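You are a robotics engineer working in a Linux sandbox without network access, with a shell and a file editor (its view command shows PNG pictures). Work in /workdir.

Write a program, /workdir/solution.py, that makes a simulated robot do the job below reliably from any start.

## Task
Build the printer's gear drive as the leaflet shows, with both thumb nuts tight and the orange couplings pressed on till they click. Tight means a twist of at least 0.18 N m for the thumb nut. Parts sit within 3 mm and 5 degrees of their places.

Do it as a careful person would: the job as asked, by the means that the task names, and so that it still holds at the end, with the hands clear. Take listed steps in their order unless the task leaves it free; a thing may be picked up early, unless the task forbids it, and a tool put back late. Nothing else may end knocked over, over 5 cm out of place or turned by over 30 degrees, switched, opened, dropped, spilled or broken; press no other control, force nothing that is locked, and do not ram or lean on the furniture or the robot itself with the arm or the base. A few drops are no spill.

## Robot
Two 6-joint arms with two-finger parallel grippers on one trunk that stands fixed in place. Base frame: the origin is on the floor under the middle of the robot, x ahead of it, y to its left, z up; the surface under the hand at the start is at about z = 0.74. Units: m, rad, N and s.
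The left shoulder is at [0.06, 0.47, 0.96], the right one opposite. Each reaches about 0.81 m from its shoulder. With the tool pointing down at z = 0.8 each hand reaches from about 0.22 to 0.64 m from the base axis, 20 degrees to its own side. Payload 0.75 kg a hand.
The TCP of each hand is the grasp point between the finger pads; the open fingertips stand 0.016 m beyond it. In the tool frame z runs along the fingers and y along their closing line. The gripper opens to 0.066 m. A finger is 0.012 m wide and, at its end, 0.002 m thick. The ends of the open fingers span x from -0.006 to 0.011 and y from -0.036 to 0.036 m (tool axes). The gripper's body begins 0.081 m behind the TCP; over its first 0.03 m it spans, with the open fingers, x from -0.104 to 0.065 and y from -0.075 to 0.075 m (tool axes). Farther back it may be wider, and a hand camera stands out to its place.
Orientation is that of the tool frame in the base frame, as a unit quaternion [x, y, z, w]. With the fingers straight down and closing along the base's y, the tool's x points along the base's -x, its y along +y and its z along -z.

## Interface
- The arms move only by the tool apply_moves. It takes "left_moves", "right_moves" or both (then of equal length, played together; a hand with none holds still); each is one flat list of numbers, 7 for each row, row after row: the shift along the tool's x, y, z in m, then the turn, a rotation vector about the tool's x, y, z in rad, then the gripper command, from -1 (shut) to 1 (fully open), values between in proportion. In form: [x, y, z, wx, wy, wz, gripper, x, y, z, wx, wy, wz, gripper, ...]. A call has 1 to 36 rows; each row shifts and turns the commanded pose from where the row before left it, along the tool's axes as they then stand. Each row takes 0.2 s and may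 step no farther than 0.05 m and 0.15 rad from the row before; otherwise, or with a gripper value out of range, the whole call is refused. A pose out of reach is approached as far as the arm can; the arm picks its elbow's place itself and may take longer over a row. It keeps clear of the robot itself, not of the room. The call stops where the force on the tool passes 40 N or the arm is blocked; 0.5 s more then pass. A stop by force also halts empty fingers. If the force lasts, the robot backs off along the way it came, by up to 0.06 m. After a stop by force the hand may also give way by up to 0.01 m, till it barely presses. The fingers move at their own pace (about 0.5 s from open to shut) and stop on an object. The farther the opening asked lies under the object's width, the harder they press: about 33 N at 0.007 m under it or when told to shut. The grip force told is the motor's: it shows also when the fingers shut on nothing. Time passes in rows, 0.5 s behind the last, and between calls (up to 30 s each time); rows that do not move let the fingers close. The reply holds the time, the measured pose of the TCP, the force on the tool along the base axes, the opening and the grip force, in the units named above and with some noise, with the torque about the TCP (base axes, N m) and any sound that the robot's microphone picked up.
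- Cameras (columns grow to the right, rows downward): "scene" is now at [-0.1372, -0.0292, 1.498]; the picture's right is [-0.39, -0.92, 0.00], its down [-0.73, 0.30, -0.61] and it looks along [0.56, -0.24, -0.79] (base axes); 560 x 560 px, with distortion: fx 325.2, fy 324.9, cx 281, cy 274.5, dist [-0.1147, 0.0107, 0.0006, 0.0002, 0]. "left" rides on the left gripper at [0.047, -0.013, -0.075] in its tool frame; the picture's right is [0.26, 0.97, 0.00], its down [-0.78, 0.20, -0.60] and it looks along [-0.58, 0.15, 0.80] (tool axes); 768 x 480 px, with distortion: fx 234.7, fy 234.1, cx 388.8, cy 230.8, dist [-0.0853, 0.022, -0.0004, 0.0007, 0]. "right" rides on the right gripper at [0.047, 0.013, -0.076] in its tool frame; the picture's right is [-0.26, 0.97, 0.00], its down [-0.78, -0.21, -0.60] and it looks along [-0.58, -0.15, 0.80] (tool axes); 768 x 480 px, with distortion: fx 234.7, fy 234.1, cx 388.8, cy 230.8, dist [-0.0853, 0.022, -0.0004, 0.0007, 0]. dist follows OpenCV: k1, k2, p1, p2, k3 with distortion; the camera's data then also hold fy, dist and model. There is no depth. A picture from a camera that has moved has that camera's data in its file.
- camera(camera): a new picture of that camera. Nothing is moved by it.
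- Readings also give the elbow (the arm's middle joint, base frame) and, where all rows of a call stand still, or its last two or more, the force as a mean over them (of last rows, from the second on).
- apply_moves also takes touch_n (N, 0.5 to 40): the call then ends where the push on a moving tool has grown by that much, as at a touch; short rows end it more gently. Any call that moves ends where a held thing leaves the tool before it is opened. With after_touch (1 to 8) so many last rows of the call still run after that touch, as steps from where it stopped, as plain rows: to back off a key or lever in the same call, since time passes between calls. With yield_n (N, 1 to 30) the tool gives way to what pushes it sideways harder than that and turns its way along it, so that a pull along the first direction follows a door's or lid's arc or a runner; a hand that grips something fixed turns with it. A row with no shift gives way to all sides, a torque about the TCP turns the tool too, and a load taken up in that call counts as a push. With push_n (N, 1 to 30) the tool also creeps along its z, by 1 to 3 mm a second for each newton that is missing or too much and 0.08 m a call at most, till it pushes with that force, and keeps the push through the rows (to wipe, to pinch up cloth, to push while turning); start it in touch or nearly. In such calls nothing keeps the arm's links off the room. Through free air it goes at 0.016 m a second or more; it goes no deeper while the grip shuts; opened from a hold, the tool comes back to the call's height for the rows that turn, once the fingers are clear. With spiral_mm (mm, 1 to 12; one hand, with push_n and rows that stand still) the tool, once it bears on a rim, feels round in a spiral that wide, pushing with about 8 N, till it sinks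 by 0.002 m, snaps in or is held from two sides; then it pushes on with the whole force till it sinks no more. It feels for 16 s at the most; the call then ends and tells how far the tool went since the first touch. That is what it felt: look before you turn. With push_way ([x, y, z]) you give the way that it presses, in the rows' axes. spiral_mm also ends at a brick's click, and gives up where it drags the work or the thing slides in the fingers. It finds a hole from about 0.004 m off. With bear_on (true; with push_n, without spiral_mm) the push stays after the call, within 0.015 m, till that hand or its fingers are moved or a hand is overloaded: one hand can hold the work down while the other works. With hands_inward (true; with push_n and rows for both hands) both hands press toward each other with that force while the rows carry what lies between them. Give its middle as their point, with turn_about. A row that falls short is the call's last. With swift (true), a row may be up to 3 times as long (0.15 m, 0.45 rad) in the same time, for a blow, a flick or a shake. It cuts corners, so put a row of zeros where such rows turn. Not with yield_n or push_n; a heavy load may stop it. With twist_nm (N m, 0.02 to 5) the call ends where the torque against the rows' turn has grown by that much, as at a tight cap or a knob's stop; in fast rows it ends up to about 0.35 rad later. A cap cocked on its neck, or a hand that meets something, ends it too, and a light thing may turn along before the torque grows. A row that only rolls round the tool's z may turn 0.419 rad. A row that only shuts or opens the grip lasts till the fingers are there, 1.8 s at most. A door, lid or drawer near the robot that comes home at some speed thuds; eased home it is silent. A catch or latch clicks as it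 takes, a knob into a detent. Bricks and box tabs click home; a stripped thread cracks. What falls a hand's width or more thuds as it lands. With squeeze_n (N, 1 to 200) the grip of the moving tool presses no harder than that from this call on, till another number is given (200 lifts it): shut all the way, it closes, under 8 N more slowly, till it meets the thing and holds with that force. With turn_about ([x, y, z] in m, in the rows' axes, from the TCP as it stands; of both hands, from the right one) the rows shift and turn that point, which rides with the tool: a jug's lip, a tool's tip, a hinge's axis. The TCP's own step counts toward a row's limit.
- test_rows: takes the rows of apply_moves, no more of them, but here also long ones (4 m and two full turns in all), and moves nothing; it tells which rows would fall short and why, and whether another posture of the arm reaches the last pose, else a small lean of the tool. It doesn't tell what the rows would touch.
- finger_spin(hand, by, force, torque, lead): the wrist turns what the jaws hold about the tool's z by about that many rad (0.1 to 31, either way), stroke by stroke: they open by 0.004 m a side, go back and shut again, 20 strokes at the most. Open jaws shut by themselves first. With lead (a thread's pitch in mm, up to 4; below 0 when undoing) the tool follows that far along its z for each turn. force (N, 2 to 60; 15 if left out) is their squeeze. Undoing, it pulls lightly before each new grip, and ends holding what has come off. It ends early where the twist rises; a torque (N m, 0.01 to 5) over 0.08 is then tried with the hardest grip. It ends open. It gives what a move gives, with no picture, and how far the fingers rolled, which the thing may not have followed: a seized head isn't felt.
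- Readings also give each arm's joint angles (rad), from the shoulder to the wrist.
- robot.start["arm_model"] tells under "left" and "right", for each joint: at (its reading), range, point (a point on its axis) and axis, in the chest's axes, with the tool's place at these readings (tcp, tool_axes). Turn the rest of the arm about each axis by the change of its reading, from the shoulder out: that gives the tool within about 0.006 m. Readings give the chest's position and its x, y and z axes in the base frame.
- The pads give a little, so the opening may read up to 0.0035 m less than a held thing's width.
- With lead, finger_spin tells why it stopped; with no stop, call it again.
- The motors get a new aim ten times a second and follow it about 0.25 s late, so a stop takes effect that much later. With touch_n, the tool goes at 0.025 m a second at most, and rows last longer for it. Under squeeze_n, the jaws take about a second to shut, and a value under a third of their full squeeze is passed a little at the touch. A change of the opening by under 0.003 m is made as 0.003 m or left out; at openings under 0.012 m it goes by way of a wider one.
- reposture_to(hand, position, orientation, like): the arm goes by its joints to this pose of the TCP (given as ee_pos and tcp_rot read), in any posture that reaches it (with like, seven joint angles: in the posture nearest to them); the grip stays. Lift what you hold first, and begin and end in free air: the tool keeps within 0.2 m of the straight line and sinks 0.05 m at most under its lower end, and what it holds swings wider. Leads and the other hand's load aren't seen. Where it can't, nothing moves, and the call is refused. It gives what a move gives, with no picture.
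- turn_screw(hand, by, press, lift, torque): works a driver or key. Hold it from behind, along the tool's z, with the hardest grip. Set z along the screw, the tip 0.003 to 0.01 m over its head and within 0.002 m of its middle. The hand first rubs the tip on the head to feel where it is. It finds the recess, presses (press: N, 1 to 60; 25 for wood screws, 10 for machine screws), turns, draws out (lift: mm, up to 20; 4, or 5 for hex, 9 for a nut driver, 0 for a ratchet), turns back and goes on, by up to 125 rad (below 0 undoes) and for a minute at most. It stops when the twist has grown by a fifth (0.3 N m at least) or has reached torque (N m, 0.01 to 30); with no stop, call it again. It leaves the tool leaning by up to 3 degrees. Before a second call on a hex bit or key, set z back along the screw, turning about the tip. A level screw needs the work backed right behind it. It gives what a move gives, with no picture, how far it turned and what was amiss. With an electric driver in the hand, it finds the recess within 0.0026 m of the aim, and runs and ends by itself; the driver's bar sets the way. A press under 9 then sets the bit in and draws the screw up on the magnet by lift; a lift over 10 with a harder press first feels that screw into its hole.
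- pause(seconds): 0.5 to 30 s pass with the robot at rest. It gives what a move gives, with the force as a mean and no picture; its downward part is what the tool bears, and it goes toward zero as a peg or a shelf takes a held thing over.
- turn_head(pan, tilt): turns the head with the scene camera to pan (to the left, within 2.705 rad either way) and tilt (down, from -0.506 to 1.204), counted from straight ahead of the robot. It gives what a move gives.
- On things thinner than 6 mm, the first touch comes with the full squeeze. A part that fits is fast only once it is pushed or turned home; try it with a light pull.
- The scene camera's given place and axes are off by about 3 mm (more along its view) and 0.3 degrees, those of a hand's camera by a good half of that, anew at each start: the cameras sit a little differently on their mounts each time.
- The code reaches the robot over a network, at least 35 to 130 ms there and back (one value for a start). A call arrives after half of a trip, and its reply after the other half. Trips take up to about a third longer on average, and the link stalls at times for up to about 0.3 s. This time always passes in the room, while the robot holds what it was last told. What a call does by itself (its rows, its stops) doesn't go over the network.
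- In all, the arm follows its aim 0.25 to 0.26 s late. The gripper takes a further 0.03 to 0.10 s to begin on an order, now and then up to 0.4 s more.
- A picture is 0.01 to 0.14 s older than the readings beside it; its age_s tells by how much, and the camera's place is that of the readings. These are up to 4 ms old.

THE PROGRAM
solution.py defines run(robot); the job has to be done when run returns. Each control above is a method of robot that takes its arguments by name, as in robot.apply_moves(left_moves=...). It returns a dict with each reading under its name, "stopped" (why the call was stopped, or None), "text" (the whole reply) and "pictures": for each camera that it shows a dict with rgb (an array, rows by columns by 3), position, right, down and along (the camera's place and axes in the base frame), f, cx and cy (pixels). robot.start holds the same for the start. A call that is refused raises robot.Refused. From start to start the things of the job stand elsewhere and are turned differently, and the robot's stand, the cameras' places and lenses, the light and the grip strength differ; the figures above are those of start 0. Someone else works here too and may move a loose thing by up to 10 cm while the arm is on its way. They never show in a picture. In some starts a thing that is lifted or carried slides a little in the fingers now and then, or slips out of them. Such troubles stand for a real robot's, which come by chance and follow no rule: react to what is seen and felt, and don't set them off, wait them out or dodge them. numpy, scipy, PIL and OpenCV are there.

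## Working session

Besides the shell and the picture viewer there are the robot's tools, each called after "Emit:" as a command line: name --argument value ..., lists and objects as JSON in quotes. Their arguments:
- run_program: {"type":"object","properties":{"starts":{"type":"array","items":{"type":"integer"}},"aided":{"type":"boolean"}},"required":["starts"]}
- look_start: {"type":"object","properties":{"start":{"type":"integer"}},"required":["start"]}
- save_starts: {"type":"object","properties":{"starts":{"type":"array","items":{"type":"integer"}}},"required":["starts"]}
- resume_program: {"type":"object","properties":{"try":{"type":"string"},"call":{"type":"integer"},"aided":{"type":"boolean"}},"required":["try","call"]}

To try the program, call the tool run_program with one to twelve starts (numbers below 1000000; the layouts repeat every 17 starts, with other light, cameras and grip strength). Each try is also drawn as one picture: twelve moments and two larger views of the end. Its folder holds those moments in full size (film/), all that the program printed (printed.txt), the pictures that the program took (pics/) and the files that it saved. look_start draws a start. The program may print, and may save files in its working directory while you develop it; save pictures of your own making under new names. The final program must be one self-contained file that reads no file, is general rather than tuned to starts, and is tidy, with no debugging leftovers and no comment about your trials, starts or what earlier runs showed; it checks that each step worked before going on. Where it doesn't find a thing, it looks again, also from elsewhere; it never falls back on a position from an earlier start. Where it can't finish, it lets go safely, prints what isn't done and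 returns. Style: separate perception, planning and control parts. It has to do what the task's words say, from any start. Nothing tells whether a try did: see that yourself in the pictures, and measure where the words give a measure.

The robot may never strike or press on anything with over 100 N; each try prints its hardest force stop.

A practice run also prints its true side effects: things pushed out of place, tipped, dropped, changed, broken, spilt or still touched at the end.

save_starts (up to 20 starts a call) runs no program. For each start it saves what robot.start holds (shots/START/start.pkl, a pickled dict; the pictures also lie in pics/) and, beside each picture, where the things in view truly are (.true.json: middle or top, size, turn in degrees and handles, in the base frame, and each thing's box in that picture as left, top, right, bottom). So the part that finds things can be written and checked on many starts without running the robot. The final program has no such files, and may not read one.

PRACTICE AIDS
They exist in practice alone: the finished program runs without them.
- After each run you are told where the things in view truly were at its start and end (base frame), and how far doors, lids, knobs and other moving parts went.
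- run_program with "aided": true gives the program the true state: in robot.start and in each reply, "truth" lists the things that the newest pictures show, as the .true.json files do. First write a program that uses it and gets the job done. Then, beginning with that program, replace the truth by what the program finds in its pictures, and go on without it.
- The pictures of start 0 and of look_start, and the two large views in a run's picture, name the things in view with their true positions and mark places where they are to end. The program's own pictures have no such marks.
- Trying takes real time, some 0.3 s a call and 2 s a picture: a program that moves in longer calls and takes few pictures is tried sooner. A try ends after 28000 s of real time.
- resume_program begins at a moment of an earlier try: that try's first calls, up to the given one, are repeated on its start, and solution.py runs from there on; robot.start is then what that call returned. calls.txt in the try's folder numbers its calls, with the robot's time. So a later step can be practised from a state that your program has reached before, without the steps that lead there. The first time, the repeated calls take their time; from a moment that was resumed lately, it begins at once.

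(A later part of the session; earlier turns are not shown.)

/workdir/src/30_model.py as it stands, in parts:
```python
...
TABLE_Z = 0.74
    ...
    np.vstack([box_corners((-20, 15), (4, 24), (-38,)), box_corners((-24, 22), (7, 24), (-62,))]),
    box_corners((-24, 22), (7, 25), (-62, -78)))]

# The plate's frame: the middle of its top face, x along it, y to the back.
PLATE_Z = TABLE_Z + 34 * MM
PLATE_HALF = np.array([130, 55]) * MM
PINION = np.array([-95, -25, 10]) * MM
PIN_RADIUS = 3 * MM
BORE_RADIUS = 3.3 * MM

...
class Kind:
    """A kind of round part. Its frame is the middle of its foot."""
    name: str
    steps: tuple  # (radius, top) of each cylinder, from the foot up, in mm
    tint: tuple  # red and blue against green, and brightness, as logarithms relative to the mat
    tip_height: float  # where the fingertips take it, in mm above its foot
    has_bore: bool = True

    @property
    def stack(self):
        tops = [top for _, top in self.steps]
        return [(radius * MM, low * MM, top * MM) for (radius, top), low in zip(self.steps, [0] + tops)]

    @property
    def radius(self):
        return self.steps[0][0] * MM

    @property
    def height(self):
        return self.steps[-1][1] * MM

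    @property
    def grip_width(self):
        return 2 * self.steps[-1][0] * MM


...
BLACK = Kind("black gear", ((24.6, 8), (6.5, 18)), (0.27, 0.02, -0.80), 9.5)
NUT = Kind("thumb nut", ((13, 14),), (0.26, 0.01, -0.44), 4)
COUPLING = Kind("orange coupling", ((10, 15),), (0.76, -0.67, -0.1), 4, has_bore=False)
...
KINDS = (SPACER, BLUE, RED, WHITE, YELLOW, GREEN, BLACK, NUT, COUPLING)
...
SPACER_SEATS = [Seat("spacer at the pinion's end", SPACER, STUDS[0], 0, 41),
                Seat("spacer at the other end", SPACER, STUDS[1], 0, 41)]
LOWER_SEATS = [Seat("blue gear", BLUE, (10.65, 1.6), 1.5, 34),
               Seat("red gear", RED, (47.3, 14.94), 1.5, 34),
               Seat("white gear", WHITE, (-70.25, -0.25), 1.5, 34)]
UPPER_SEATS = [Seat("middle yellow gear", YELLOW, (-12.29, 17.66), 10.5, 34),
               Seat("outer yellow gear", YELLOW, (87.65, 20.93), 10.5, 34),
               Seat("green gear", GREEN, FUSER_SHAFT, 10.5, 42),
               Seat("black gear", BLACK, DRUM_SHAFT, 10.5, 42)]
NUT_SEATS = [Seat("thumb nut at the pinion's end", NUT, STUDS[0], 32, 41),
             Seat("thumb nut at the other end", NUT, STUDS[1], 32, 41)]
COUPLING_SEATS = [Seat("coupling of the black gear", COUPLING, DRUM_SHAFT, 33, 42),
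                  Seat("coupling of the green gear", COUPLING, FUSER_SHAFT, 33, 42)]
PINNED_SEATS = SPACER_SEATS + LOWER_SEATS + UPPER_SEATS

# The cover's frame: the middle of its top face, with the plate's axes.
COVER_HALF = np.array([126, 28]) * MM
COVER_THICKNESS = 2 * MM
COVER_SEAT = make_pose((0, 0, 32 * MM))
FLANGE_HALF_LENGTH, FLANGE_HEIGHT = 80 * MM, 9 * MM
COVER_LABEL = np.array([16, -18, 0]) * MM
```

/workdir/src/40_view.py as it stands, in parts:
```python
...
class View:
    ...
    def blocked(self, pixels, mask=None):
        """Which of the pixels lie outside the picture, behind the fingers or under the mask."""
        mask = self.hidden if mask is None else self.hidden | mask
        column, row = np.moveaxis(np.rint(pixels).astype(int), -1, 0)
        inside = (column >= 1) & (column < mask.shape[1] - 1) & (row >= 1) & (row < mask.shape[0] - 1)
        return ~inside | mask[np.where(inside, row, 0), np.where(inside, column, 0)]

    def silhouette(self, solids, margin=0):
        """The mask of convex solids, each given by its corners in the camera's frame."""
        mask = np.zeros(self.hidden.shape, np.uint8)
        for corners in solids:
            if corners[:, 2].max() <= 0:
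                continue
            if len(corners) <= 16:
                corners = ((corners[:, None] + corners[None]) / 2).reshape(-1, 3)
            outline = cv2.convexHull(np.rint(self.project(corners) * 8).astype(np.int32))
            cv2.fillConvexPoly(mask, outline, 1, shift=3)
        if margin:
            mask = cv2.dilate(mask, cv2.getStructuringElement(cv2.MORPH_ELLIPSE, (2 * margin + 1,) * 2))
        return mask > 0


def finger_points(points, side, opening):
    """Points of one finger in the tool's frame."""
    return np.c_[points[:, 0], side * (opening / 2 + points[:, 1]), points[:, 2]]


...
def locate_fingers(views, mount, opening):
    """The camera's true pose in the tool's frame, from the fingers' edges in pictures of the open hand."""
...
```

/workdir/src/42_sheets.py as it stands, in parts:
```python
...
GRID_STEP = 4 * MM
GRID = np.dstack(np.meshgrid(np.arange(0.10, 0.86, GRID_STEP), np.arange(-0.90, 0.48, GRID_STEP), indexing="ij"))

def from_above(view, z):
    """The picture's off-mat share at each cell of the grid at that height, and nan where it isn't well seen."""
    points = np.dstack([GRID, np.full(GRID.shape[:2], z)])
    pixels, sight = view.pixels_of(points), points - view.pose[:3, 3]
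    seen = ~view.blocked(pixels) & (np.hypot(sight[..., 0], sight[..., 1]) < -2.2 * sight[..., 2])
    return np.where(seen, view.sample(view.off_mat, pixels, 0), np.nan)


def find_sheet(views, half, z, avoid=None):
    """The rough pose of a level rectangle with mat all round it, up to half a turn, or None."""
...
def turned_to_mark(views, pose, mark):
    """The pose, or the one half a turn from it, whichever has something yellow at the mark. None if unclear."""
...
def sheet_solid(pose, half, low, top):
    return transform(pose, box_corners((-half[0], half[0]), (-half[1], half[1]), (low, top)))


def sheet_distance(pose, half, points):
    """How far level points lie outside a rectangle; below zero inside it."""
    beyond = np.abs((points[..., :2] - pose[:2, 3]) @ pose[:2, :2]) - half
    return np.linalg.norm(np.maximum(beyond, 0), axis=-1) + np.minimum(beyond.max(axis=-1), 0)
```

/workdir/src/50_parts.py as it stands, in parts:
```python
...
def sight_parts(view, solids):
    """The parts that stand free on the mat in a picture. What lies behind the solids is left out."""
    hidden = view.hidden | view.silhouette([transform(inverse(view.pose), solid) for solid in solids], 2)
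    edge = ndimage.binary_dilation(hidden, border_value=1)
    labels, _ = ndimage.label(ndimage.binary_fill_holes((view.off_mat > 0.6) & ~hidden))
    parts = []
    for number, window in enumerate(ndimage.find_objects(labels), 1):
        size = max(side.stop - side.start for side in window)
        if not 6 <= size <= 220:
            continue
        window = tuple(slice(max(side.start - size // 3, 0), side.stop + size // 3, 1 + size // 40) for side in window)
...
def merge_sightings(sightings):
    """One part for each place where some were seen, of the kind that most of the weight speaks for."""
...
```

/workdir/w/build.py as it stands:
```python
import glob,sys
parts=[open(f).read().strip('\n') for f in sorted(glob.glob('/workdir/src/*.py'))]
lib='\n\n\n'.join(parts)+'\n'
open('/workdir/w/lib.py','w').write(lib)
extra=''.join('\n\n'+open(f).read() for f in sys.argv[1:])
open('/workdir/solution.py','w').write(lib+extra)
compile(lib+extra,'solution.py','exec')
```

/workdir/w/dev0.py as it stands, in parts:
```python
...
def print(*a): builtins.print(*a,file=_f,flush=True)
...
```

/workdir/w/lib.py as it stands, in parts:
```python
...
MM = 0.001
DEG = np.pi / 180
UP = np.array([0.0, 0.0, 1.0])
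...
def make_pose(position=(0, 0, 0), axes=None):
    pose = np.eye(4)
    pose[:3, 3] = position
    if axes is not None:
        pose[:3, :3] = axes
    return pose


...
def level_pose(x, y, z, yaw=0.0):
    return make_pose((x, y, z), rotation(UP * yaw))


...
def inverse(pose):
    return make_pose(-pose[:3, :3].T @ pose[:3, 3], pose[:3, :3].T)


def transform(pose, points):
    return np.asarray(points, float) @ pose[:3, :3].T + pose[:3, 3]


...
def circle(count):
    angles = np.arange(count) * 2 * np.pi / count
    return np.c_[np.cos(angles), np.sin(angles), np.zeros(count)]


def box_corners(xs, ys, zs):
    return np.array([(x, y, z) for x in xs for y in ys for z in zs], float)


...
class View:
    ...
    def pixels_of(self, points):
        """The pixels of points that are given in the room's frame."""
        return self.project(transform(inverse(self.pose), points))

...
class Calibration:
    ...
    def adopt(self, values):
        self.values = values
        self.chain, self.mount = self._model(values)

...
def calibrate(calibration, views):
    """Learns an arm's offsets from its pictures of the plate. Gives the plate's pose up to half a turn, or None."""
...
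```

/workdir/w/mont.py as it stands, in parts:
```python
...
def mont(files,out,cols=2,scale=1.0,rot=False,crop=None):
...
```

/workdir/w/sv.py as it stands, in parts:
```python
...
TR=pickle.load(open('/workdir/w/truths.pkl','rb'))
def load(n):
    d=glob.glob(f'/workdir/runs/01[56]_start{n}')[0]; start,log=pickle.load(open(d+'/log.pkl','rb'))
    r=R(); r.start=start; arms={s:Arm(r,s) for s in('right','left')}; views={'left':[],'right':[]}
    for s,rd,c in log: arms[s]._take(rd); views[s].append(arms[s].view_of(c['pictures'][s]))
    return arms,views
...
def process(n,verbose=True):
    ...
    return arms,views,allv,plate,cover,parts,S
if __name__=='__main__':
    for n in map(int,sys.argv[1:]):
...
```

View /workdir/w/a.png

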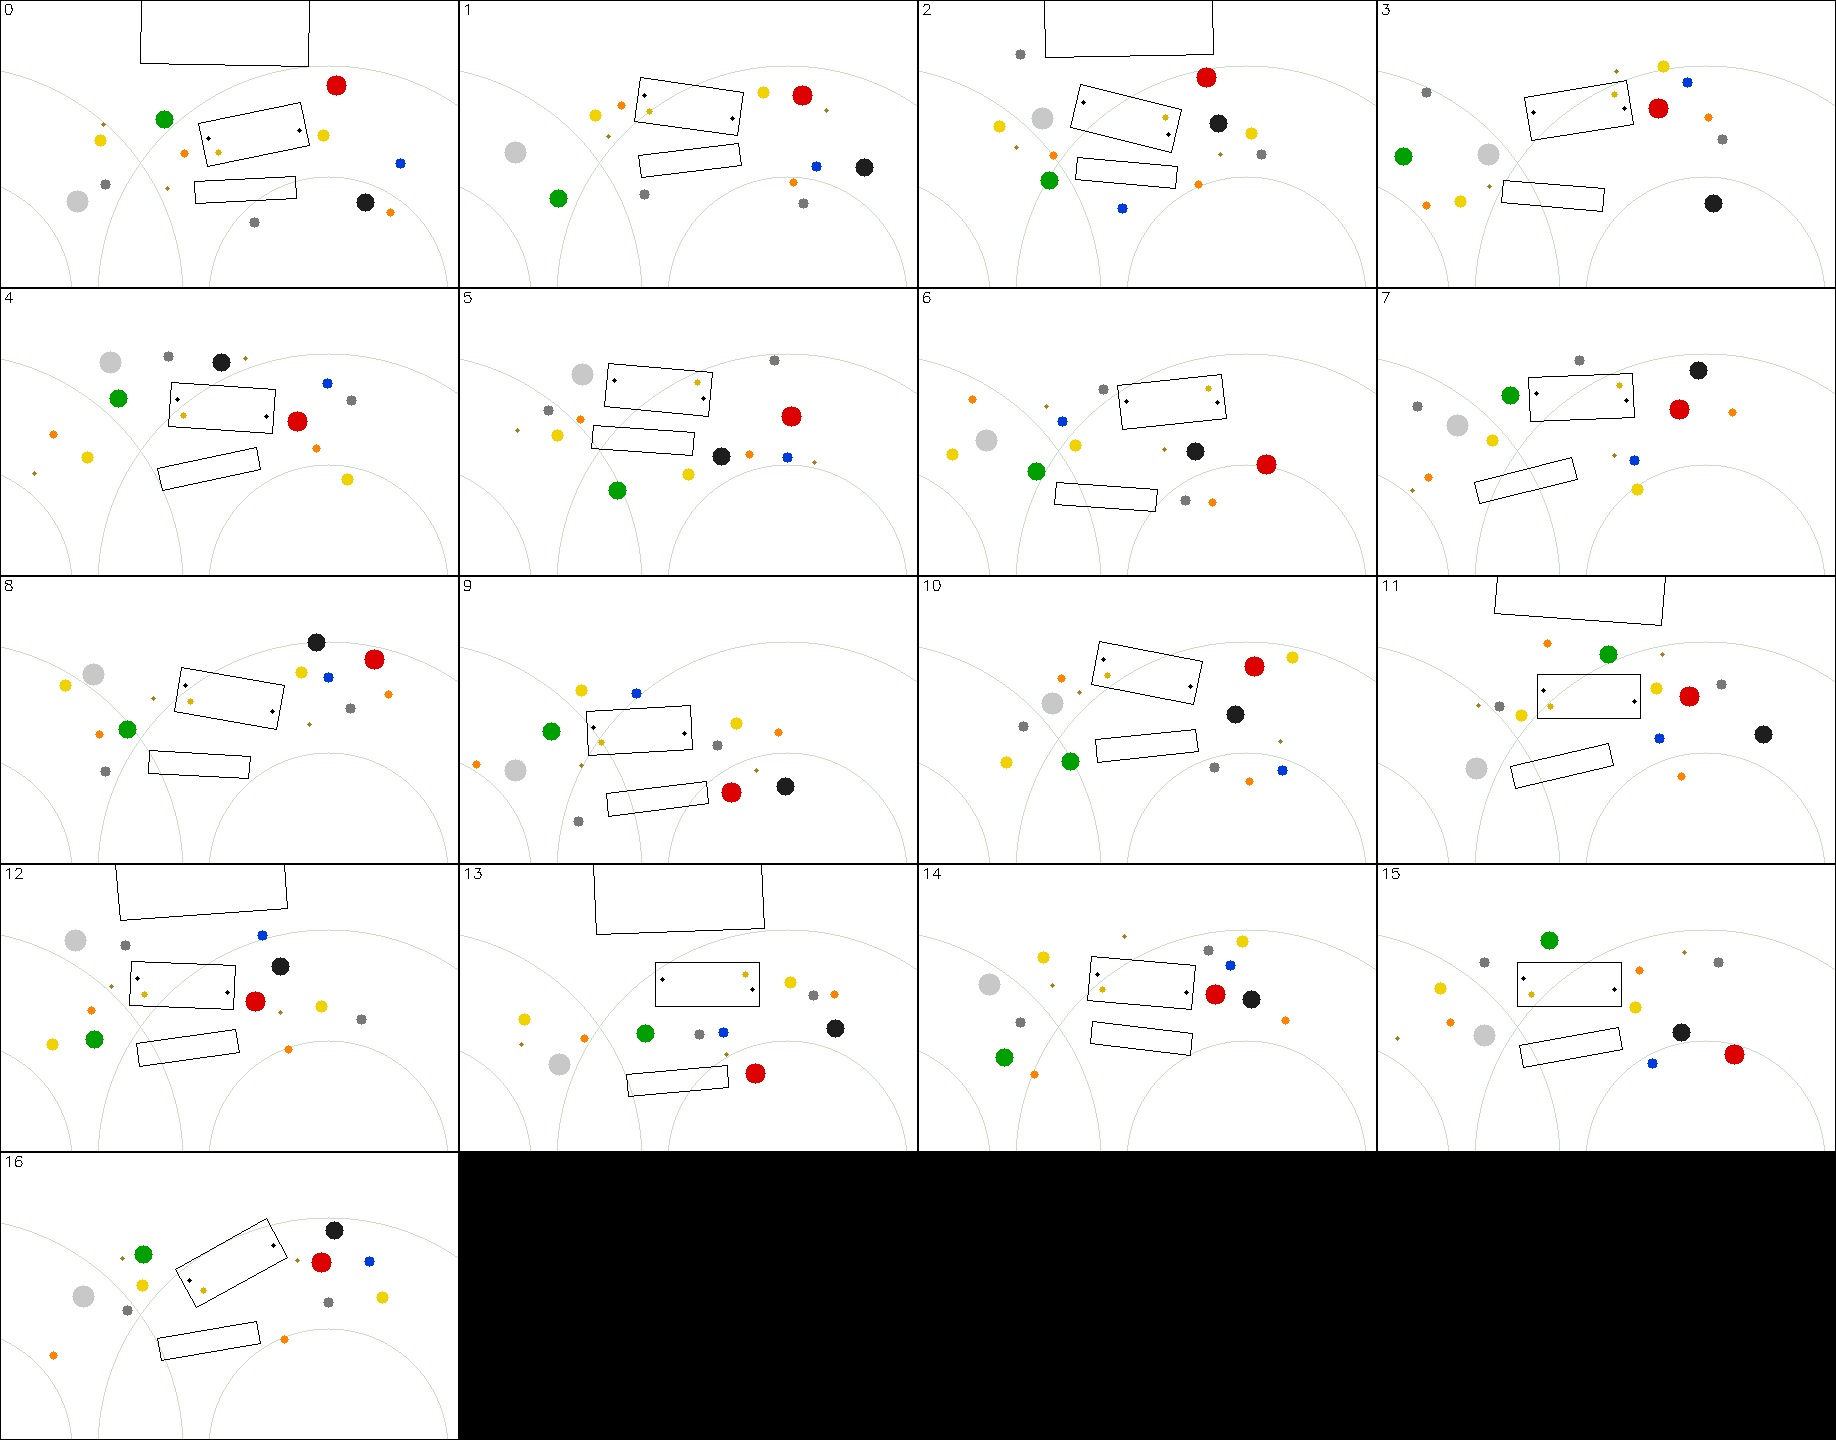

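```bash
cd /workdir; grep -l drag runs/*/out.txt; for f in $(grep -l drag runs/*/out.txt); do echo $f; grep -A14 -E "^pins|^pin " $f | cut -c1-220; done; echo; tail -50 runs/014_start9/out.txt | cut -c1-200; python3 - <<'E'
import pickle
s=pickle.load(open('shots/0/start.pkl','rb')); print(s['arm_model']['right']['range'])
E
```

```text
runs/007_start0/out.txt
runs/009_start0/out.txt
runs/009_start17/out.txt
runs/007_start0/out.txt
pin 0.0036 [ 1.7 -0.8  1.1]
  plate 154 186 [  0.86  -6.54  -0.27   3.22  -3.41 -26.42]
drag [-2.43 -0.24  8.93] [6.6 3.3 0.5] stopped in row 4 (right hand): the held thing left the tool; the commanded pose is now the measured one
  plate 164 179 [  2.76 -12.26  -0.39   1.69   3.03 -58.44]
drag [-5.52 -0.95 10.11] [18.6  7.6 -5.5] None
  plate 160 177 [  3.6  -14.7   -0.     2.64   3.38 -75.17]
drag [-11.16  -1.52  12.46] [17.6  6.4 -3.4] None
  plate 98 271 [  -6.92   -9.98    0.15   -2.52  -79.4  -107.55]
  plate 23 262 [  3.73   5.18  -2.84 -50.8  -13.04  -6.08]
runs/009_start0/out.txt
pins 0.0338 [ 0.37  0.28  0.22 -0.04  1.7  -5.21]
  plate 165 167 [ 0.71 -0.12 -0.21 -2.42 -4.   -2.95]
lift [-5.81 -2.11  3.78] [5.22, 2.58, -18.79] [0.15, -0.42, -0.15] None
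  plate 91 175 [-0.7  -1.82 -2.28  1.    4.23 -2.85]
lift [-0.37 -1.85 28.73] [8.55, 4.69, -18.45] [-0.2, 0.2, 0.01] None
  plate 82 189 [  0.22   0.19  -0.22  -1.32  -9.13 -31.92]
back [ 4.06 -4.26  8.05] [1.49, -2.04, -1.19] None
  plate 80 174 [  1.59   4.82   0.71  -0.39 -15.83 -22.31]
drag [  5.81  -1.03   3.83   8.07   0.21 -27.33] [-14.64, -8.7, -5.45] [0.1, -0.32, 0.18] None
  plate 164 169 [-5.34  0.46  5.24 14.78 14.81 12.82]
drag [ 1.63  0.21  0.08  3.48  4.59 -3.34] [-15.52, -8.56, -5.85] [0.08, -0.28, 0.21] None
  plate 162 167 [-11.     0.81   4.41  25.94  -6.38  40.63]
drag [ 0.57 -2.57  0.05  1.13 -2.75 -1.13] [-15.71, -9.15, -4.87] [-0.17, -0.08, 0.22] None
  plate 162 167 [-9.97  0.33  4.84 23.79 -2.95 56.36]
drag [ 0.07 -0.1   0.12  1.83  3.18 11.01] [-17.57, -10.66, -5.99] [0.12, -0.27, 0.18] None
runs/009_start17/out.txt
pins 0.0336 [-0.73  0.6   0.74  0.25 -4.35 -3.22]
  plate 160 163 [ 0.79  0.31  0.04 -2.05 -2.58 -3.41]
lift [-5.65 -1.96  2.46] [3.16, 1.41, -19.01] [0.13, -0.46, 0.0] None
  plate 86 170 [-0.88 -2.19 -2.85  0.45  6.08 -4.16]
lift [-1.4  -0.38 28.08] [5.44, 3.1, -19.38] [0.03, -0.11, -0.01] None
  plate 81 185 [  0.    -1.39  -1.35  -1.32 -17.78 -28.92]
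back [ 6.16 -4.36  8.07] [-0.8, -2.28, -1.74] None
  plate 79 169 [  0.8    5.36  -0.64   0.85  -9.89 -17.42]
drag [  4.72  -0.07   4.17   9.47   3.05 -32.23] [-13.69, -7.99, -5.77] [-0.02, -0.33, 0.23] None
  plate 77 166 [ 1.57 -0.4   2.46 -2.92 -0.59 21.78]
drag [ 3.11  0.76 -0.2  -3.18  1.57 -1.91] [-15.83, -9.04, -5.8] [-0.06, -0.37, 0.29] None
  plate 156 160 [-10.23   1.2    6.77  26.03 -20.07  40.22]
drag [ 0.41 -0.99  0.15  3.3  -2.22  2.34] [-17.0, -9.82, -5.59] [0.01, -0.36, 0.29] None
  plate 159 162 [ -0.01   1.67   7.22   4.27 -14.57  60.56]
drag [-1.12 -0.11  1.34  3.58  0.84  7.24] [-17.51, -10.64, -5.6] [0.13, -0.28, 0.18] None

right None [-0.01  0.25  1.32 -4.33  3.52  6.58] [11.4  9.8  1.5] 4.1
right None [-0.33 -0.84 -1.35 -2.08 -6.92  0.45] [ 7.6  9.1 -0.3] 6.3
right None [  2.99   0.51   1.6  -14.03   5.78   0.48] [ 9.7 -1.3  2.8] 9.7
right None [  4.97   5.19   6.05 -13.9   14.55   7.21] [-10.8   1.4  -1.3] 11.8
right None [ -3.21   4.51  -2.61   7.47 -12.02  -7.2 ] [-10.2  -6.6  -2.3] 15.0
right None [-3.19 -3.02 -2.62  4.1  -6.61  6.58] [-10.9 -11.1  -3.7] 17.2
right None [-0.67  0.72 -0.1  -7.35 -1.61 -3.98] [3.4 1.9 5.7] 20.4
right None [ 0.21  1.42  0.2  -3.84  4.17 -5.  ] [-5.5 -6.5  1.7] 25.6
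right None [ 0.39 -0.76  0.8  -2.65 -1.75  7.05] [-11.6 -11.8  -3. ] 28.9
right None [-2.22  0.94 -1.89 -0.71 -1.5  -1.26] [10.3 11.9 -0.7] 31.2
right None [ 1.68 -2.53  2.28 -0.11  5.47  9.93] [-12.2  -8.7  -0.1] 33.7
left None [  4.12  -0.06   4.36 -16.46   2.67   0.7 ] [-6.1  9.2 -2.2] 38.4
left None [-3.01  4.49 -0.71 -3.57  4.2  -3.5 ] [-7.5  9.  -1.7] 40.4
left None [-0.83  0.54  0.26  6.34 -3.89 -5.94] [-13.2  13.3  -4.6] 42.1
left None [-2.37 -3.72  0.58  0.43  0.14  8.35] [  9.  -14.8  -0.8] 44.9
left None [-0.49  1.27  1.59  1.35 -1.69  6.43] [-6.8 15.3 -1.3] 48.1
left None [   4.33   -2.38   -0.89  257.76  258.99 2509.04] [ 10.8 -17.   -1.1] 55.6
[[-3.05433, 3.05433], [-1.81514, 1.22173], [0.0, 0.0], [0.03491, 3.10669], [-3.05433, 3.05433], [-1.8326, 2.19911], [-3.05433, 3.05433]]
```

```bash
cd /workdir; for r in 011_start0 012_start0; do echo == $r; sed -n '/^def run/,$p' runs/$r/solution.py; cut -c1-230 runs/$r/out.txt | tail -32; done
```

```text
== 011_start0
def run(robot):
    r=robot.start; print(list(r.keys()))
    def show(tag,r):
        print(tag,r.get('clock'),np.array(r['right_ee_pos'])*1e3,r['right_joint angles'][6],r['right_wrist_force'],r['right_wrist_torque'],r['right_width'],r['right_grip_force'],r['stopped'],r.get('heard'))
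    def nut():
        r=robot.camera(camera='right'); print('   ',[ (t['centre'],t['yaw']) for t in r['truth'] if t['name']=='thumb nut' and t['centre'][2]>.78])
    def roll(by,g,dz=0,**k):
        n=int(np.ceil(abs(by)/.41)); return robot.apply_moves(right_moves=[0,0,dz/n,0,0,by/n,g]*n,**k)
    r=robot.apply_moves(right_moves=[0,0,0,0,0,0,-1]); show('s',r); nut()
    for k in range(8):
        q=r['right_joint angles'][6]
        r=roll(2.9-q,-1,twist_nm=.3); show('fwd',r); nut()
        if r['stopped']: break
        r=robot.apply_moves(right_moves=[0,0,0,0,0,0,.1]); show('open',r)
        r=roll(-2.9-r['right_joint angles'][6],.1); show('back',r)
        r=robot.apply_moves(right_moves=[0,0,0,0,0,0,-1]); show('shut',r)
    robot.apply_moves(right_moves=[0,0,0,0,0,0,.3]); robot.apply_moves(right_moves=[0,0,-.04,0,0,0,.3]); nut()
shut 111.9 [ 451.  -170.6  824.1] -2.901 [-0.1, -0.7, 2.4] [-0.1, 0.24, -0.02] 0.0248 33.6 None None
fwd 115.6 [ 450.8 -171.2  823.5] 2.894 [-3.4, -2.8, 1.2] [0.15, 0.41, 0.0] 0.0248 33.2 None None
    [([0.451, -0.173, 0.817], -102.0)]
open 116.6 [ 450.9 -171.1  823.5] 2.897 [-6.4, -3.9, -0.3] [0.03, -0.08, -0.01] 0.0356 0.1 None None
back 120.2 [ 451.  -172.2  823.3] -2.89 [-0.6, -0.6, 0.6] [-0.11, -0.04, 0.06] 0.0356 0.0 None None
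shut 121.2 [ 450.5 -171.4  823.2] -2.892 [-3.5, -2.6, -0.1] [0.06, 0.02, 0.03] 0.0248 32.5 None None
fwd 124.7 [ 450.  -172.   822.2] 2.885 [2.5, 1.6, 4.5] [-0.05, 0.2, 0.06] 0.0248 33.4 None None
    [([0.45, -0.173, 0.816], -72.0)]
open 125.8 [ 450.  -172.   822.2] 2.89 [-6.9, -4.8, 1.1] [0.05, -0.09, 0.04] 0.0367 0.0 None None
back 129.3 [ 450.8 -171.7  822.5] -2.887 [2.2, 2.1, 0.5] [-0.27, 0.17, 0.03] 0.0367 0.0 None None
shut 130.3 [ 450.5 -171.2  822.5] -2.89 [-3.7, -1.7, 0.1] [0.14, -0.19, 0.07] 0.0248 32.9 None None
fwd 133.9 [ 450.3 -171.2  822. ] 2.883 [2.4, 2.1, 0.1] [0.01, 0.45, -0.01] 0.0248 33.8 None None
    [([0.45, -0.174, 0.815], -44.0)]
open 134.9 [ 450.3 -171.2  822. ] 2.889 [-1.3, -0.6, -0.3] [0.04, -0.1, 0.03] 0.0367 0.0 None None
back 138.5 [ 450.3 -172.7  822.1] -2.885 [-6.1, -5.1, -0.2] [0.06, -0.2, 0.06] 0.0367 0.0 None None
shut 139.5 [ 450.2 -171.6  822. ] -2.889 [3.0, 3.0, 1.1] [-0.35, 0.21, 0.02] 0.0245 32.9 None None
fwd 143.1 [ 450.3 -171.8  821.5] 2.885 [-4.9, -3.2, -0.5] [0.25, -0.21, 0.1] 0.0245 32.8 None None
    [([0.45, -0.174, 0.814], -16.0)]
open 144.1 [ 450.2 -171.9  822.2] 2.89 [-8.1, -6.0, 0.6] [0.1, -0.15, 0.02] 0.0367 0.0 None None
back 147.7 [ 450.9 -172.2  821.3] -2.887 [-0.7, -1.3, -1.9] [0.18, -0.24, 0.02] 0.0367 0.1 None None
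shut 148.6 [ 450.6 -171.8  821.3] -2.892 [-2.7, -3.0, 0.8] [0.1, -0.17, -0.06] 0.0245 32.8 None None
fwd 152.2 [ 450.1 -171.8  820.8] 2.885 [-3.9, -4.0, -0.4] [0.37, -0.17, 0.05] 0.0245 33.4 None None
    [([0.45, -0.174, 0.813], 12.0)]
open 153.2 [ 449.7 -172.1  820.8] 2.89 [-6.4, -4.9, -1.5] [0.18, -0.25, 0.02] 0.0364 0.0 None None
back 156.8 [ 450.2 -172.1  821. ] -2.889 [0.6, 1.3, -0.7] [-0.09, 0.23, -0.07] 0.0364 0.1 None None
shut 157.8 [ 450.1 -171.8  821. ] -2.894 [-5.5, -4.1, -0.3] [0.1, -0.2, 0.02] 0.0245 32.8 None None
fwd 161.4 [ 450.  -171.7  820.5] 2.887 [-0.3, -1.0, 0.3] [0.11, 0.19, 0.05] 0.0241 33.1 None None
    [([0.45, -0.174, 0.812], 38.0)]
open 162.4 [ 449.7 -172.   820.6] 2.894 [-6.7, -5.0, -1.6] [0.18, -0.25, 0.05] 0.0364 0.1 None None
back 166.0 [ 450.2 -171.9  820.7] -2.885 [-2.3, -2.1, -0.4] [0.15, -0.05, -0.07] 0.0364 0.1 None None
shut 167.0 [ 450.2 -171.8  820.7] -2.892 [-4.9, -4.4, -0.6] [0.25, -0.3, 0.02] 0.0241 33.0 None None
    [([0.45, -0.174, 0.812], 38.0)]
== 012_start0
def run(robot):
    r=robot.start
    def show(tag,r):
        print(tag,r.get('clock'),np.array(r['right_ee_pos'])*1e3,r['right_joint angles'][6],r['right_wrist_force'],r['right_wrist_torque'],r['right_width'],r['right_grip_force'],r['stopped'],r.get('heard'))
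    def nut():
        r=robot.camera(camera='right'); print('   ',[ (t['centre'],t['yaw']) for t in r['truth'] if t['name'] in('thumb nut','drive plate') and t['centre'][2]>.77])
    def roll(by,g,dz=0,st=.41,**k):
        n=int(np.ceil(abs(by)/st)); return robot.apply_moves(right_moves=[0,0,dz/n,0,0,by/n,g]*n,**k)
    r=robot.apply_moves(right_moves=[0,0,-.004,0,0,0,.1]*1+[0,0,0,0,0,0,.1]); show('s',r)
    r=robot.apply_moves(right_moves=[0,0,0,0,0,0,-1]); show('shut',r); nut()
    for k in range(3):
        q=r['right_joint angles'][6]
        r=roll(2.9-q,-1,st=.17,twist_nm=.1); show('fwd',r); nut()
        if r['stopped']: break
        r=robot.apply_moves(right_moves=[0,0,0,0,0,0,.1]); show('open',r)
        r=roll(-2.9-r['right_joint angles'][6],.1); show('back',r)
        r=robot.apply_moves(right_moves=[0,0,0,0,0,0,-1]); show('shut',r)
    print(r['text'])
    for k in range(24):
        r=roll(.03 if k<12 else .08,-1); show('inc',r)
        if k%4==3: nut()
    robot.apply_moves(right_moves=[0,0,0,0,0,0,.3]); robot.apply_moves(right_moves=[0,0,-.04,0,0,0,.3]); nut()
stopped in row 10 (right hand): the torque grew by the amount asked; the commanded pose is now the measured one
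inc 189.8 [ 448.9 -173.5  821.9] -1.405 [-4.5, -1.9, 0.2] [0.24, -0.37, 0.12] 0.0241 33.0 None None
inc 190.5 [ 448.9 -173.5  821.9] -1.401 [-4.5, -5.3, -0.1] [0.33, -0.38, 0.28] 0.0241 33.4 None None
inc 191.3 [ 448.9 -173.5  821.8] -1.372 [4.2, 2.9, 1.8] [-0.25, 0.14, 0.32] 0.0241 33.1 None None
inc 192.1 [ 448.8 -173.5  821.9] -1.342 [-6.1, -6.0, 1.0] [0.33, -0.42, 0.31] 0.0241 32.6 None None
    [([0.462, -0.288, 0.778], -77.0), ([0.448, -0.175, 0.811], -22.0)]
inc 192.9 [ 448.8 -173.4  821.8] -1.318 [4.5, 3.0, 1.3] [-0.24, 0.08, 0.4] 0.0241 33.1 None None
inc 193.9 [ 448.8 -173.4  821.8] -1.29 [-3.1, -2.5, 0.1] [0.29, -0.34, 0.34] 0.0241 33.0 None None
inc 194.8 [ 448.9 -173.4  821.8] -1.257 [2.3, 0.8, 1.5] [0.0, -0.06, 0.32] 0.0241 32.6 None None
inc 195.5 [ 448.8 -173.3  821.8] -1.229 [4.0, 2.4, 2.2] [-0.15, 0.07, 0.4] 0.0241 32.5 None None
    [([0.462, -0.288, 0.778], -77.0), ([0.448, -0.175, 0.811], -27.0)]
inc 196.4 [ 448.7 -173.3  821.8] -1.203 [0.5, -0.4, -0.1] [0.02, -0.17, 0.46] 0.0241 33.1 None None
inc 197.1 [ 448.7 -173.3  821.8] -1.178 [0.9, 0.6, -0.2] [-0.12, 0.06, 0.45] 0.0241 33.5 None None
inc 197.9 [ 448.7 -173.3  821.8] -1.147 [0.2, -0.9, 0.3] [-0.11, -0.02, 0.49] 0.0241 33.0 None None
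inc 198.7 [ 448.7 -173.3  821.8] -1.121 [0.6, -0.8, -0.1] [0.03, -0.19, 0.48] 0.0241 33.3 None None
    [([0.462, -0.288, 0.778], -77.0), ([0.448, -0.175, 0.811], -31.0)]
inc 199.5 [ 448.7 -173.4  821.8] -1.044 [1.3, 0.0, 1.6] [0.29, -0.34, 0.56] 0.0245 32.6 None None
inc 200.3 [ 448.7 -174.   821.8] -0.963 [-3.0, -3.5, 0.2] [0.15, -0.36, 0.57] 0.0245 33.0 None None
inc 201.1 [ 448.9 -174.9  821.8] -0.874 [1.8, 0.4, 3.5] [0.28, -0.15, 0.38] 0.0245 32.9 None None
inc 201.8 [ 448.3 -175.9  821.9] -0.775 [-1.1, -1.1, 2.6] [0.28, -0.1, 0.23] 0.0241 33.1 None None
    [([0.462, -0.288, 0.778], -77.0), ([0.449, -0.175, 0.811], -37.0)]
inc 202.7 [ 448.3 -176.3  821.9] -0.705 [-0.6, -0.4, 4.4] [0.13, -0.08, 0.34] 0.0238 33.3 None None
inc 203.5 [ 448.3 -176.6  821.8] -0.634 [-0.4, -1.0, 3.1] [0.02, -0.02, 0.41] 0.0238 32.5 None None
inc 204.2 [ 448.1 -177.1  821.8] -0.525 [1.8, -0.3, 5.6] [0.12, -0.16, 0.22] 0.0234 33.0 None None
inc 205.0 [ 447.8 -177.4  821.8] -0.452 [-0.5, -2.4, -0.8] [0.01, -0.14, 0.23] 0.023 33.3 None None
    [([0.462, -0.286, 0.778], -78.0), ([0.45, -0.173, 0.811], -38.0)]
inc 205.8 [ 447.3 -177.5  821.8] -0.36 [-4.8, -4.6, 5.2] [0.07, -0.16, 0.19] 0.022 32.8 None None
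inc 206.6 [ 448.6 -176.5  821.8] -0.291 [-2.0, -1.2, 3.7] [-0.3, 0.11, 0.25] 0.0216 33.3 None None
inc 207.4 [ 448.2 -176.3  821.7] -0.222 [0.0, 0.4, 5.6] [0.13, -0.05, 0.33] 0.0209 32.9 None None
inc 208.2 [ 447.7 -176.1  821.7] -0.147 [0.6, -0.2, 5.3] [0.04, -0.03, 0.41] 0.0209 33.0 None None
    [([0.464, -0.284, 0.778], -79.0), ([0.455, -0.171, 0.811], -40.0)]
    [([0.464, -0.284, 0.778], -79.0), ([0.455, -0.171, 0.811], -40.0)]
```

```bash
cd /workdir; python3 - <<'E'
import re
s=open('src/30_model.py').read()
s=s.replace('''    box_corners((-24, 22), (7, 25), (-62, -78)))]
''','''    box_corners((-24, 22), (7, 25), (-62, -78)))]
# The room that the hand takes up, in mm: a finger's extent along x and y at each z, and the boxes behind the fingers.
FINGER_SECTIONS = np.array([(15.6, -2, 9, 0, 0.5), (-38, -20, 19, 0, 26), (-55, -30, 28, 4, 26), (-78, -24, 22, 7, 25)])
HAND_BOXES = [((-32, 26), (-75, 75), (-103, -78)), ((42, 66), (-30, 30), (-96, -73)),
              ((-115, -55), (-28, 28), (-142, -95))]
# The front of the robot's own stand, which overhangs the table.
STAND_FRONT, STAND_TOP = 0.18, 0.845
''')
s=s.replace('''PINION = np.array([-95, -25, 10]) * MM
''','''PINION = np.array([-95, -25, 10]) * MM
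PINION_RADIUS = 8 * MM
''')
s=s.replace('''    has_bore: bool = True

    @property
    def stack''','''    has_bore: bool = True
    grip_x: float = 3.5  # where its axis lies along the tool's x, in mm

    @property
    def stack''')
s=s.replace('''(0.26, 0.01, -0.44), 4)''','''(0.26, 0.01, -0.44), 4, grip_x=0)''')
s=s.replace('''PINNED_SEATS = SPACER_SEATS + LOWER_SEATS + UPPER_SEATS
''','''PINNED_SEATS = SPACER_SEATS + LOWER_SEATS + UPPER_SEATS
HANDLE_SEATS = (LOWER_SEATS[0], UPPER_SEATS[0])  # the two pins at the plate's middle, by which it is slid
''')
open('src/30_model.py','w').write(s)

s=open('src/42_sheets.py').read()
s=s.replace('''def from_above(view, z):''','''def from_above(view, z, mask=None):''').replace("seen = ~view.blocked(pixels) &","seen = ~view.blocked(pixels, mask) &")
open('src/42_sheets.py','w').write(s)

s=open('src/40_view.py').read()
s=s.replace('''        return mask > 0

''','''        return mask > 0

    def mask_of(self, solids, margin=2):
        """The mask of convex solids, each given by its corners in the room's frame."""
        return self.silhouette([transform(inverse(self.pose), solid) for solid in solids], margin)

''',1)
open('src/40_view.py','w').write(s)

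s=open('src/50_parts.py').read()
s=s.replace("view.hidden | view.silhouette([transform(inverse(view.pose), solid) for solid in solids], 2)","view.hidden | view.mask_of(solids)")
s='# ---- the round parts\n\n'+s
s+='''

def foreign_cells(views, solids):
    """The cells of the grid where something stands that is neither the mat nor one of the solids."""
    layers = np.array([from_above(view, TABLE_Z, view.mask_of(solids, 4)) for view in views])
    foreign = (np.isfinite(layers).sum(axis=0) >= 2) & ~(layers < 0.5).any(axis=0)
    return ndimage.binary_opening(foreign, np.ones((5, 5)))
'''
open('src/50_parts.py','w').write(s)
E
cat > src/55_layout.py <<'E'
# ---- all that stands on the table

@dataclass
class Layout:
    """What is known of the table. The cover is None while it is in the hand or on the plate."""
    plate: np.ndarray
    cover: np.ndarray
    parts: list
    filled: list
    covered: bool = False
    foreign: np.ndarray = field(default_factory=lambda: np.ones(GRID.shape[:2]))  # the distance to other things

    def sheets(self):
        """The pose, half size and top of each flat thing."""
        sheets = [(self.plate, PLATE_HALF, PLATE_Z)]
        if self.cover is not None:
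            sheets.append((self.cover, COVER_HALF, TABLE_Z + COVER_THICKNESS + FLANGE_HEIGHT))
        if self.covered:
            seat = self.plate @ COVER_SEAT
            sheets.append((seat, COVER_HALF, seat[2, 3]))
            sheets += [(seat @ make_pose((0, side * (COVER_HALF[1] - MM), 0)), np.array([FLANGE_HALF_LENGTH, MM]),
                        seat[2, 3] + FLANGE_HEIGHT) for side in (-1, 1)]
        return sheets

    def posts(self, without=()):
        """The middle of the top and the radius of each upright cylinder."""
        posts = [(transform(self.plate, PINION), PINION_RADIUS)]
        posts += [(transform(self.plate, np.r_[seat.place, seat.pin_top] * MM), PIN_RADIUS)
                  for seat in PINNED_SEATS if not any(seat.place == getattr(other, "place", None)
                                                      for other in without if isinstance(other, Seat))]
        standing = [(self.plate @ seat.pose, seat.kind) for seat in self.filled if seat not in without]
        standing += [(part.pose, part.kind) for part in self.parts if part not in without]
        return posts + [(pose[:3, 3] + UP * top, radius) for pose, kind in standing for radius, _, top in kind.stack]

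    def solids(self):
        """Boxes round the plate with all that is on it, and round the cover."""
        solids = [sheet_solid(self.plate, PLATE_HALF, TABLE_Z - PLATE_Z, 0),
                  sheet_solid(self.plate, np.array([118, 25]) * MM, 0, 42 * MM)]
        if self.filled:
            solids.append(sheet_solid(self.plate, np.array([120, 42]) * MM, 0, 20 * MM))
        if self.covered:
            solids.append(sheet_solid(self.plate, COVER_HALF, 30 * MM, 52 * MM))
        if self.cover is not None:
            solids.append(sheet_solid(self.cover, COVER_HALF, -COVER_THICKNESS, FLANGE_HEIGHT))
        return solids

    def foreign_distance(self, points):
        cells = np.moveaxis((points[..., :2] - GRID[0, 0]) / GRID_STEP, -1, 0)
        return ndimage.map_coordinates(self.foreign, cells, order=1, mode="nearest")

    def clearance(self, points, without=()):
        """How far each of the points lies beside or above all things but the given parts and seats."""
        z = points[..., 2]
        gaps = np.minimum(np.maximum(points[..., 0] - STAND_FRONT, z - STAND_TOP), self.foreign_distance(points))
        for pose, half, top in self.sheets():
            gaps = np.minimum(gaps, np.maximum(sheet_distance(pose, half, points), z - top))
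        for (x, y, top), radius in self.posts(without):
            gaps = np.minimum(gaps, np.maximum(np.hypot(points[..., 0] - x, points[..., 1] - y) - radius, z - top))
        return gaps


def find_plate(views, former):
    """The plate's pose, the same way round as its former one. None if it isn't seen."""
    plate = find_sheet(views, PLATE_HALF, PLATE_Z)
    if plate is not None and plate[:3, 0] @ former[:3, 0] < 0:
        plate = plate @ level_pose(0, 0, 0, np.pi)
    return plate


def map_mat(layout, views, with_cover):
    """Fills in the layout what the views show on the mat round its plate."""
    layout.cover = None
    if with_cover:
        beside = sheet_distance(layout.plate, PLATE_HALF, GRID) < 5 * MM
        cover = find_sheet(views, COVER_HALF, TABLE_Z + COVER_THICKNESS, beside)
        layout.cover = None if cover is None else turned_to_mark(views, cover, COVER_LABEL)
    solids = layout.solids()
    seen = merge_sightings([part for view in views for part in sight_parts(view, solids)])
    layout.parts = []
    for kind in KINDS:
        loose = sum(seat.kind is kind and seat not in layout.filled for seat in ALL_SEATS)
        layout.parts += [part for part in seen if part.kind is kind][:loose]
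    solids += [sheet_solid(part.pose, np.full(2, part.kind.radius + 6 * MM), 0, part.kind.height)
               for part in layout.parts]
    foreign = foreign_cells(views, solids) & (GRID[..., 0] > STAND_FRONT + 0.08)
    layout.foreign = (ndimage.distance_transform_edt(~foreign) - ndimage.distance_transform_edt(foreign)) * GRID_STEP
E
python3 - <<'E'
s=open('/workdir/src/30_model.py').read()
s=s.replace("HANDLE_SEATS =","ALL_SEATS = PINNED_SEATS + NUT_SEATS + COUPLING_SEATS\nHANDLE_SEATS =")
open('/workdir/src/30_model.py','w').write(s)
E
python3 w/build.py
cat > w/lm.py <<'E'
import sys; sys.path.insert(0,'/workdir/w')
from sv import *
def make(n):
    arms,views=load(n); plates=[]
    for s in('right','left'):
        c=arms[s].calibration; k={'right':6,'left':3}[s]
        c.finger_mount,sup=locate_fingers(views[s],c.told_mount,arms[s].opening); c.adopt(c.values)
        plates.append(calibrate(c,views[s][k:]+views[s][:k]))
    allv=views['right']+views['left']
    L=Layout(turned_to_mark(allv,plates[0],PINION),None,[],[]); map_mat(L,allv,True)
    return arms,L
def draw(L,S=300):
    im=np.clip(200+L.foreign*1000,60,255).astype(np.uint8); im[L.foreign<0]=80
    im=cv2.cvtColor(cv2.resize(im[::-1,::-1],None,fx=S*GRID_STEP,fy=S*GRID_STEP),cv2.COLOR_GRAY2BGR)
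    px=lambda p:(int((GRID[0,-1,1]-p[1])*S),int((GRID[-1,0,0]-p[0])*S))
    for P,h,t in L.sheets(): cv2.polylines(im,[np.array([px(p) for p in transform(P,[(a*h[0],b*h[1],0) for a,b in((1,1),(1,-1),(-1,-1),(-1,1))])])],True,(0,0,0),1)
    for p,r in L.posts(): cv2.circle(im,px(p),max(1,int(r*S)),(0,0,200),1)
    return im,px
if __name__=='__main__':
    ims=[]
    for n in range(101,118):
        arms,L=make(n); pickle.dump(({s:a.chain for s,a in arms.items()},L.plate,L.cover,[(p.kind.name,p.place) for p in L.parts],L.foreign),open(f'/workdir/w/lay{n%17}.pkl','wb'))
        im,_=draw(L); cv2.putText(im,str(n%17),(3,14),0,.5,(0,200,0),2); ims.append(im); print(n,len(L.parts),end='; ')
    mont(ims,'/workdir/w/a.png',cols=4)
E
time python3 w/lm.py
```

```text
101 13; 102 13; 103 13; 104 13; 105 13; 106 13; 107 13; 108 13; 109 13; 110 13; 111 13; 112 13; 113 13; 114 13; 115 13; 116 13; 117 13; 
real	0m54.187s
user	0m53.242s
sys	0m0.579s
```

View /workdir/w/a.png

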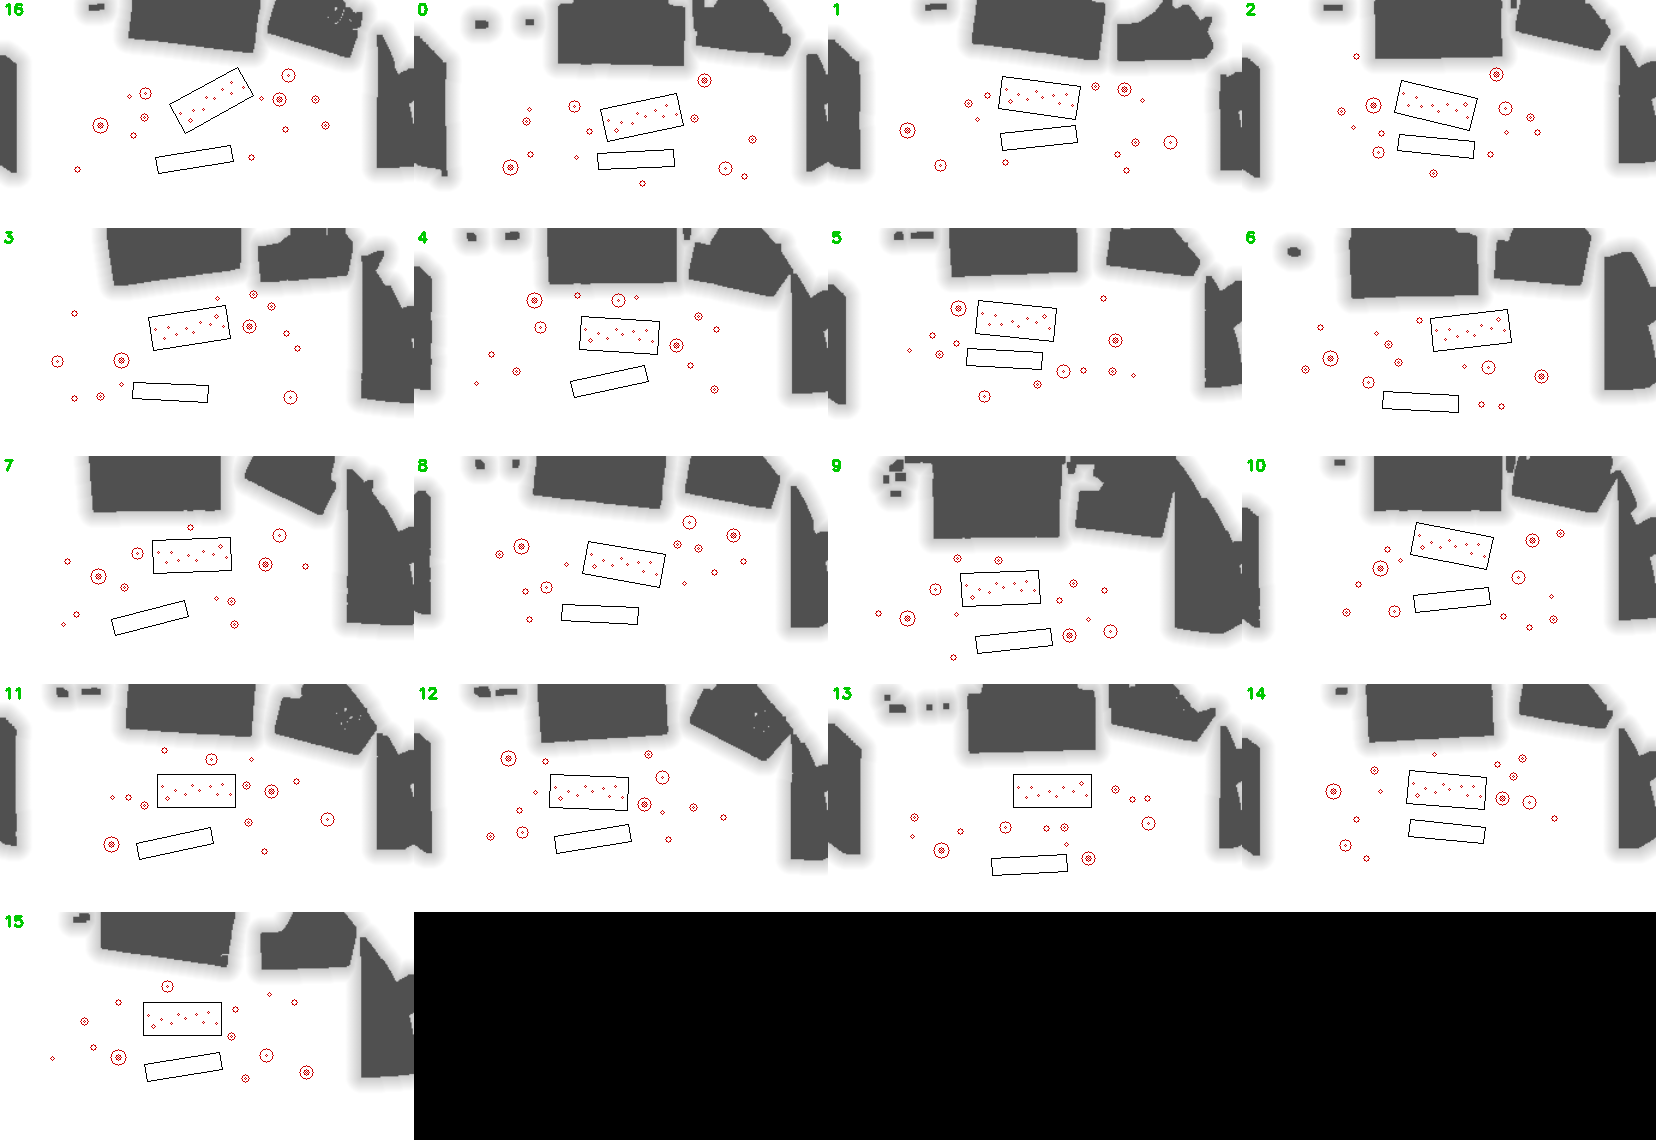

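```bash
cd /workdir; cat > w/t1.py <<'E'
import sys; sys.path.insert(0,'/workdir/w')
from sv import *
ims=[]
for n in (102,111):
    arms,views,allv,plate,cover,parts,S=process(n,False)
    t=[t for t in TR[n%17] if t['name']=='leaflet']
    if t: P=level_pose(*t[0]['centre'][:2],TABLE_Z,t[0]['yaw']*DEG)
    for v in (views['right'][4],views['left'][1]):
        im=v.rgb[...,::-1].copy()
        if t:
            c=box_corners((-.21,.21),(-.0965,.0965),(0,.265))
            for i in range(8):
                for j in range(i):
                    if (c[i]!=c[j]).sum()==1:
                        p=v.pixels_of(transform(P,np.linspace(c[i],c[j],20))); cv2.polylines(im,[np.rint(p).astype(np.int32)],False,(255,0,255),1)
        ims.append(cv2.rotate(im,cv2.ROTATE_180))
mont(ims[:2],'/workdir/w/a.png')
E
python3 w/t1.py
```

```text
(no output)
```

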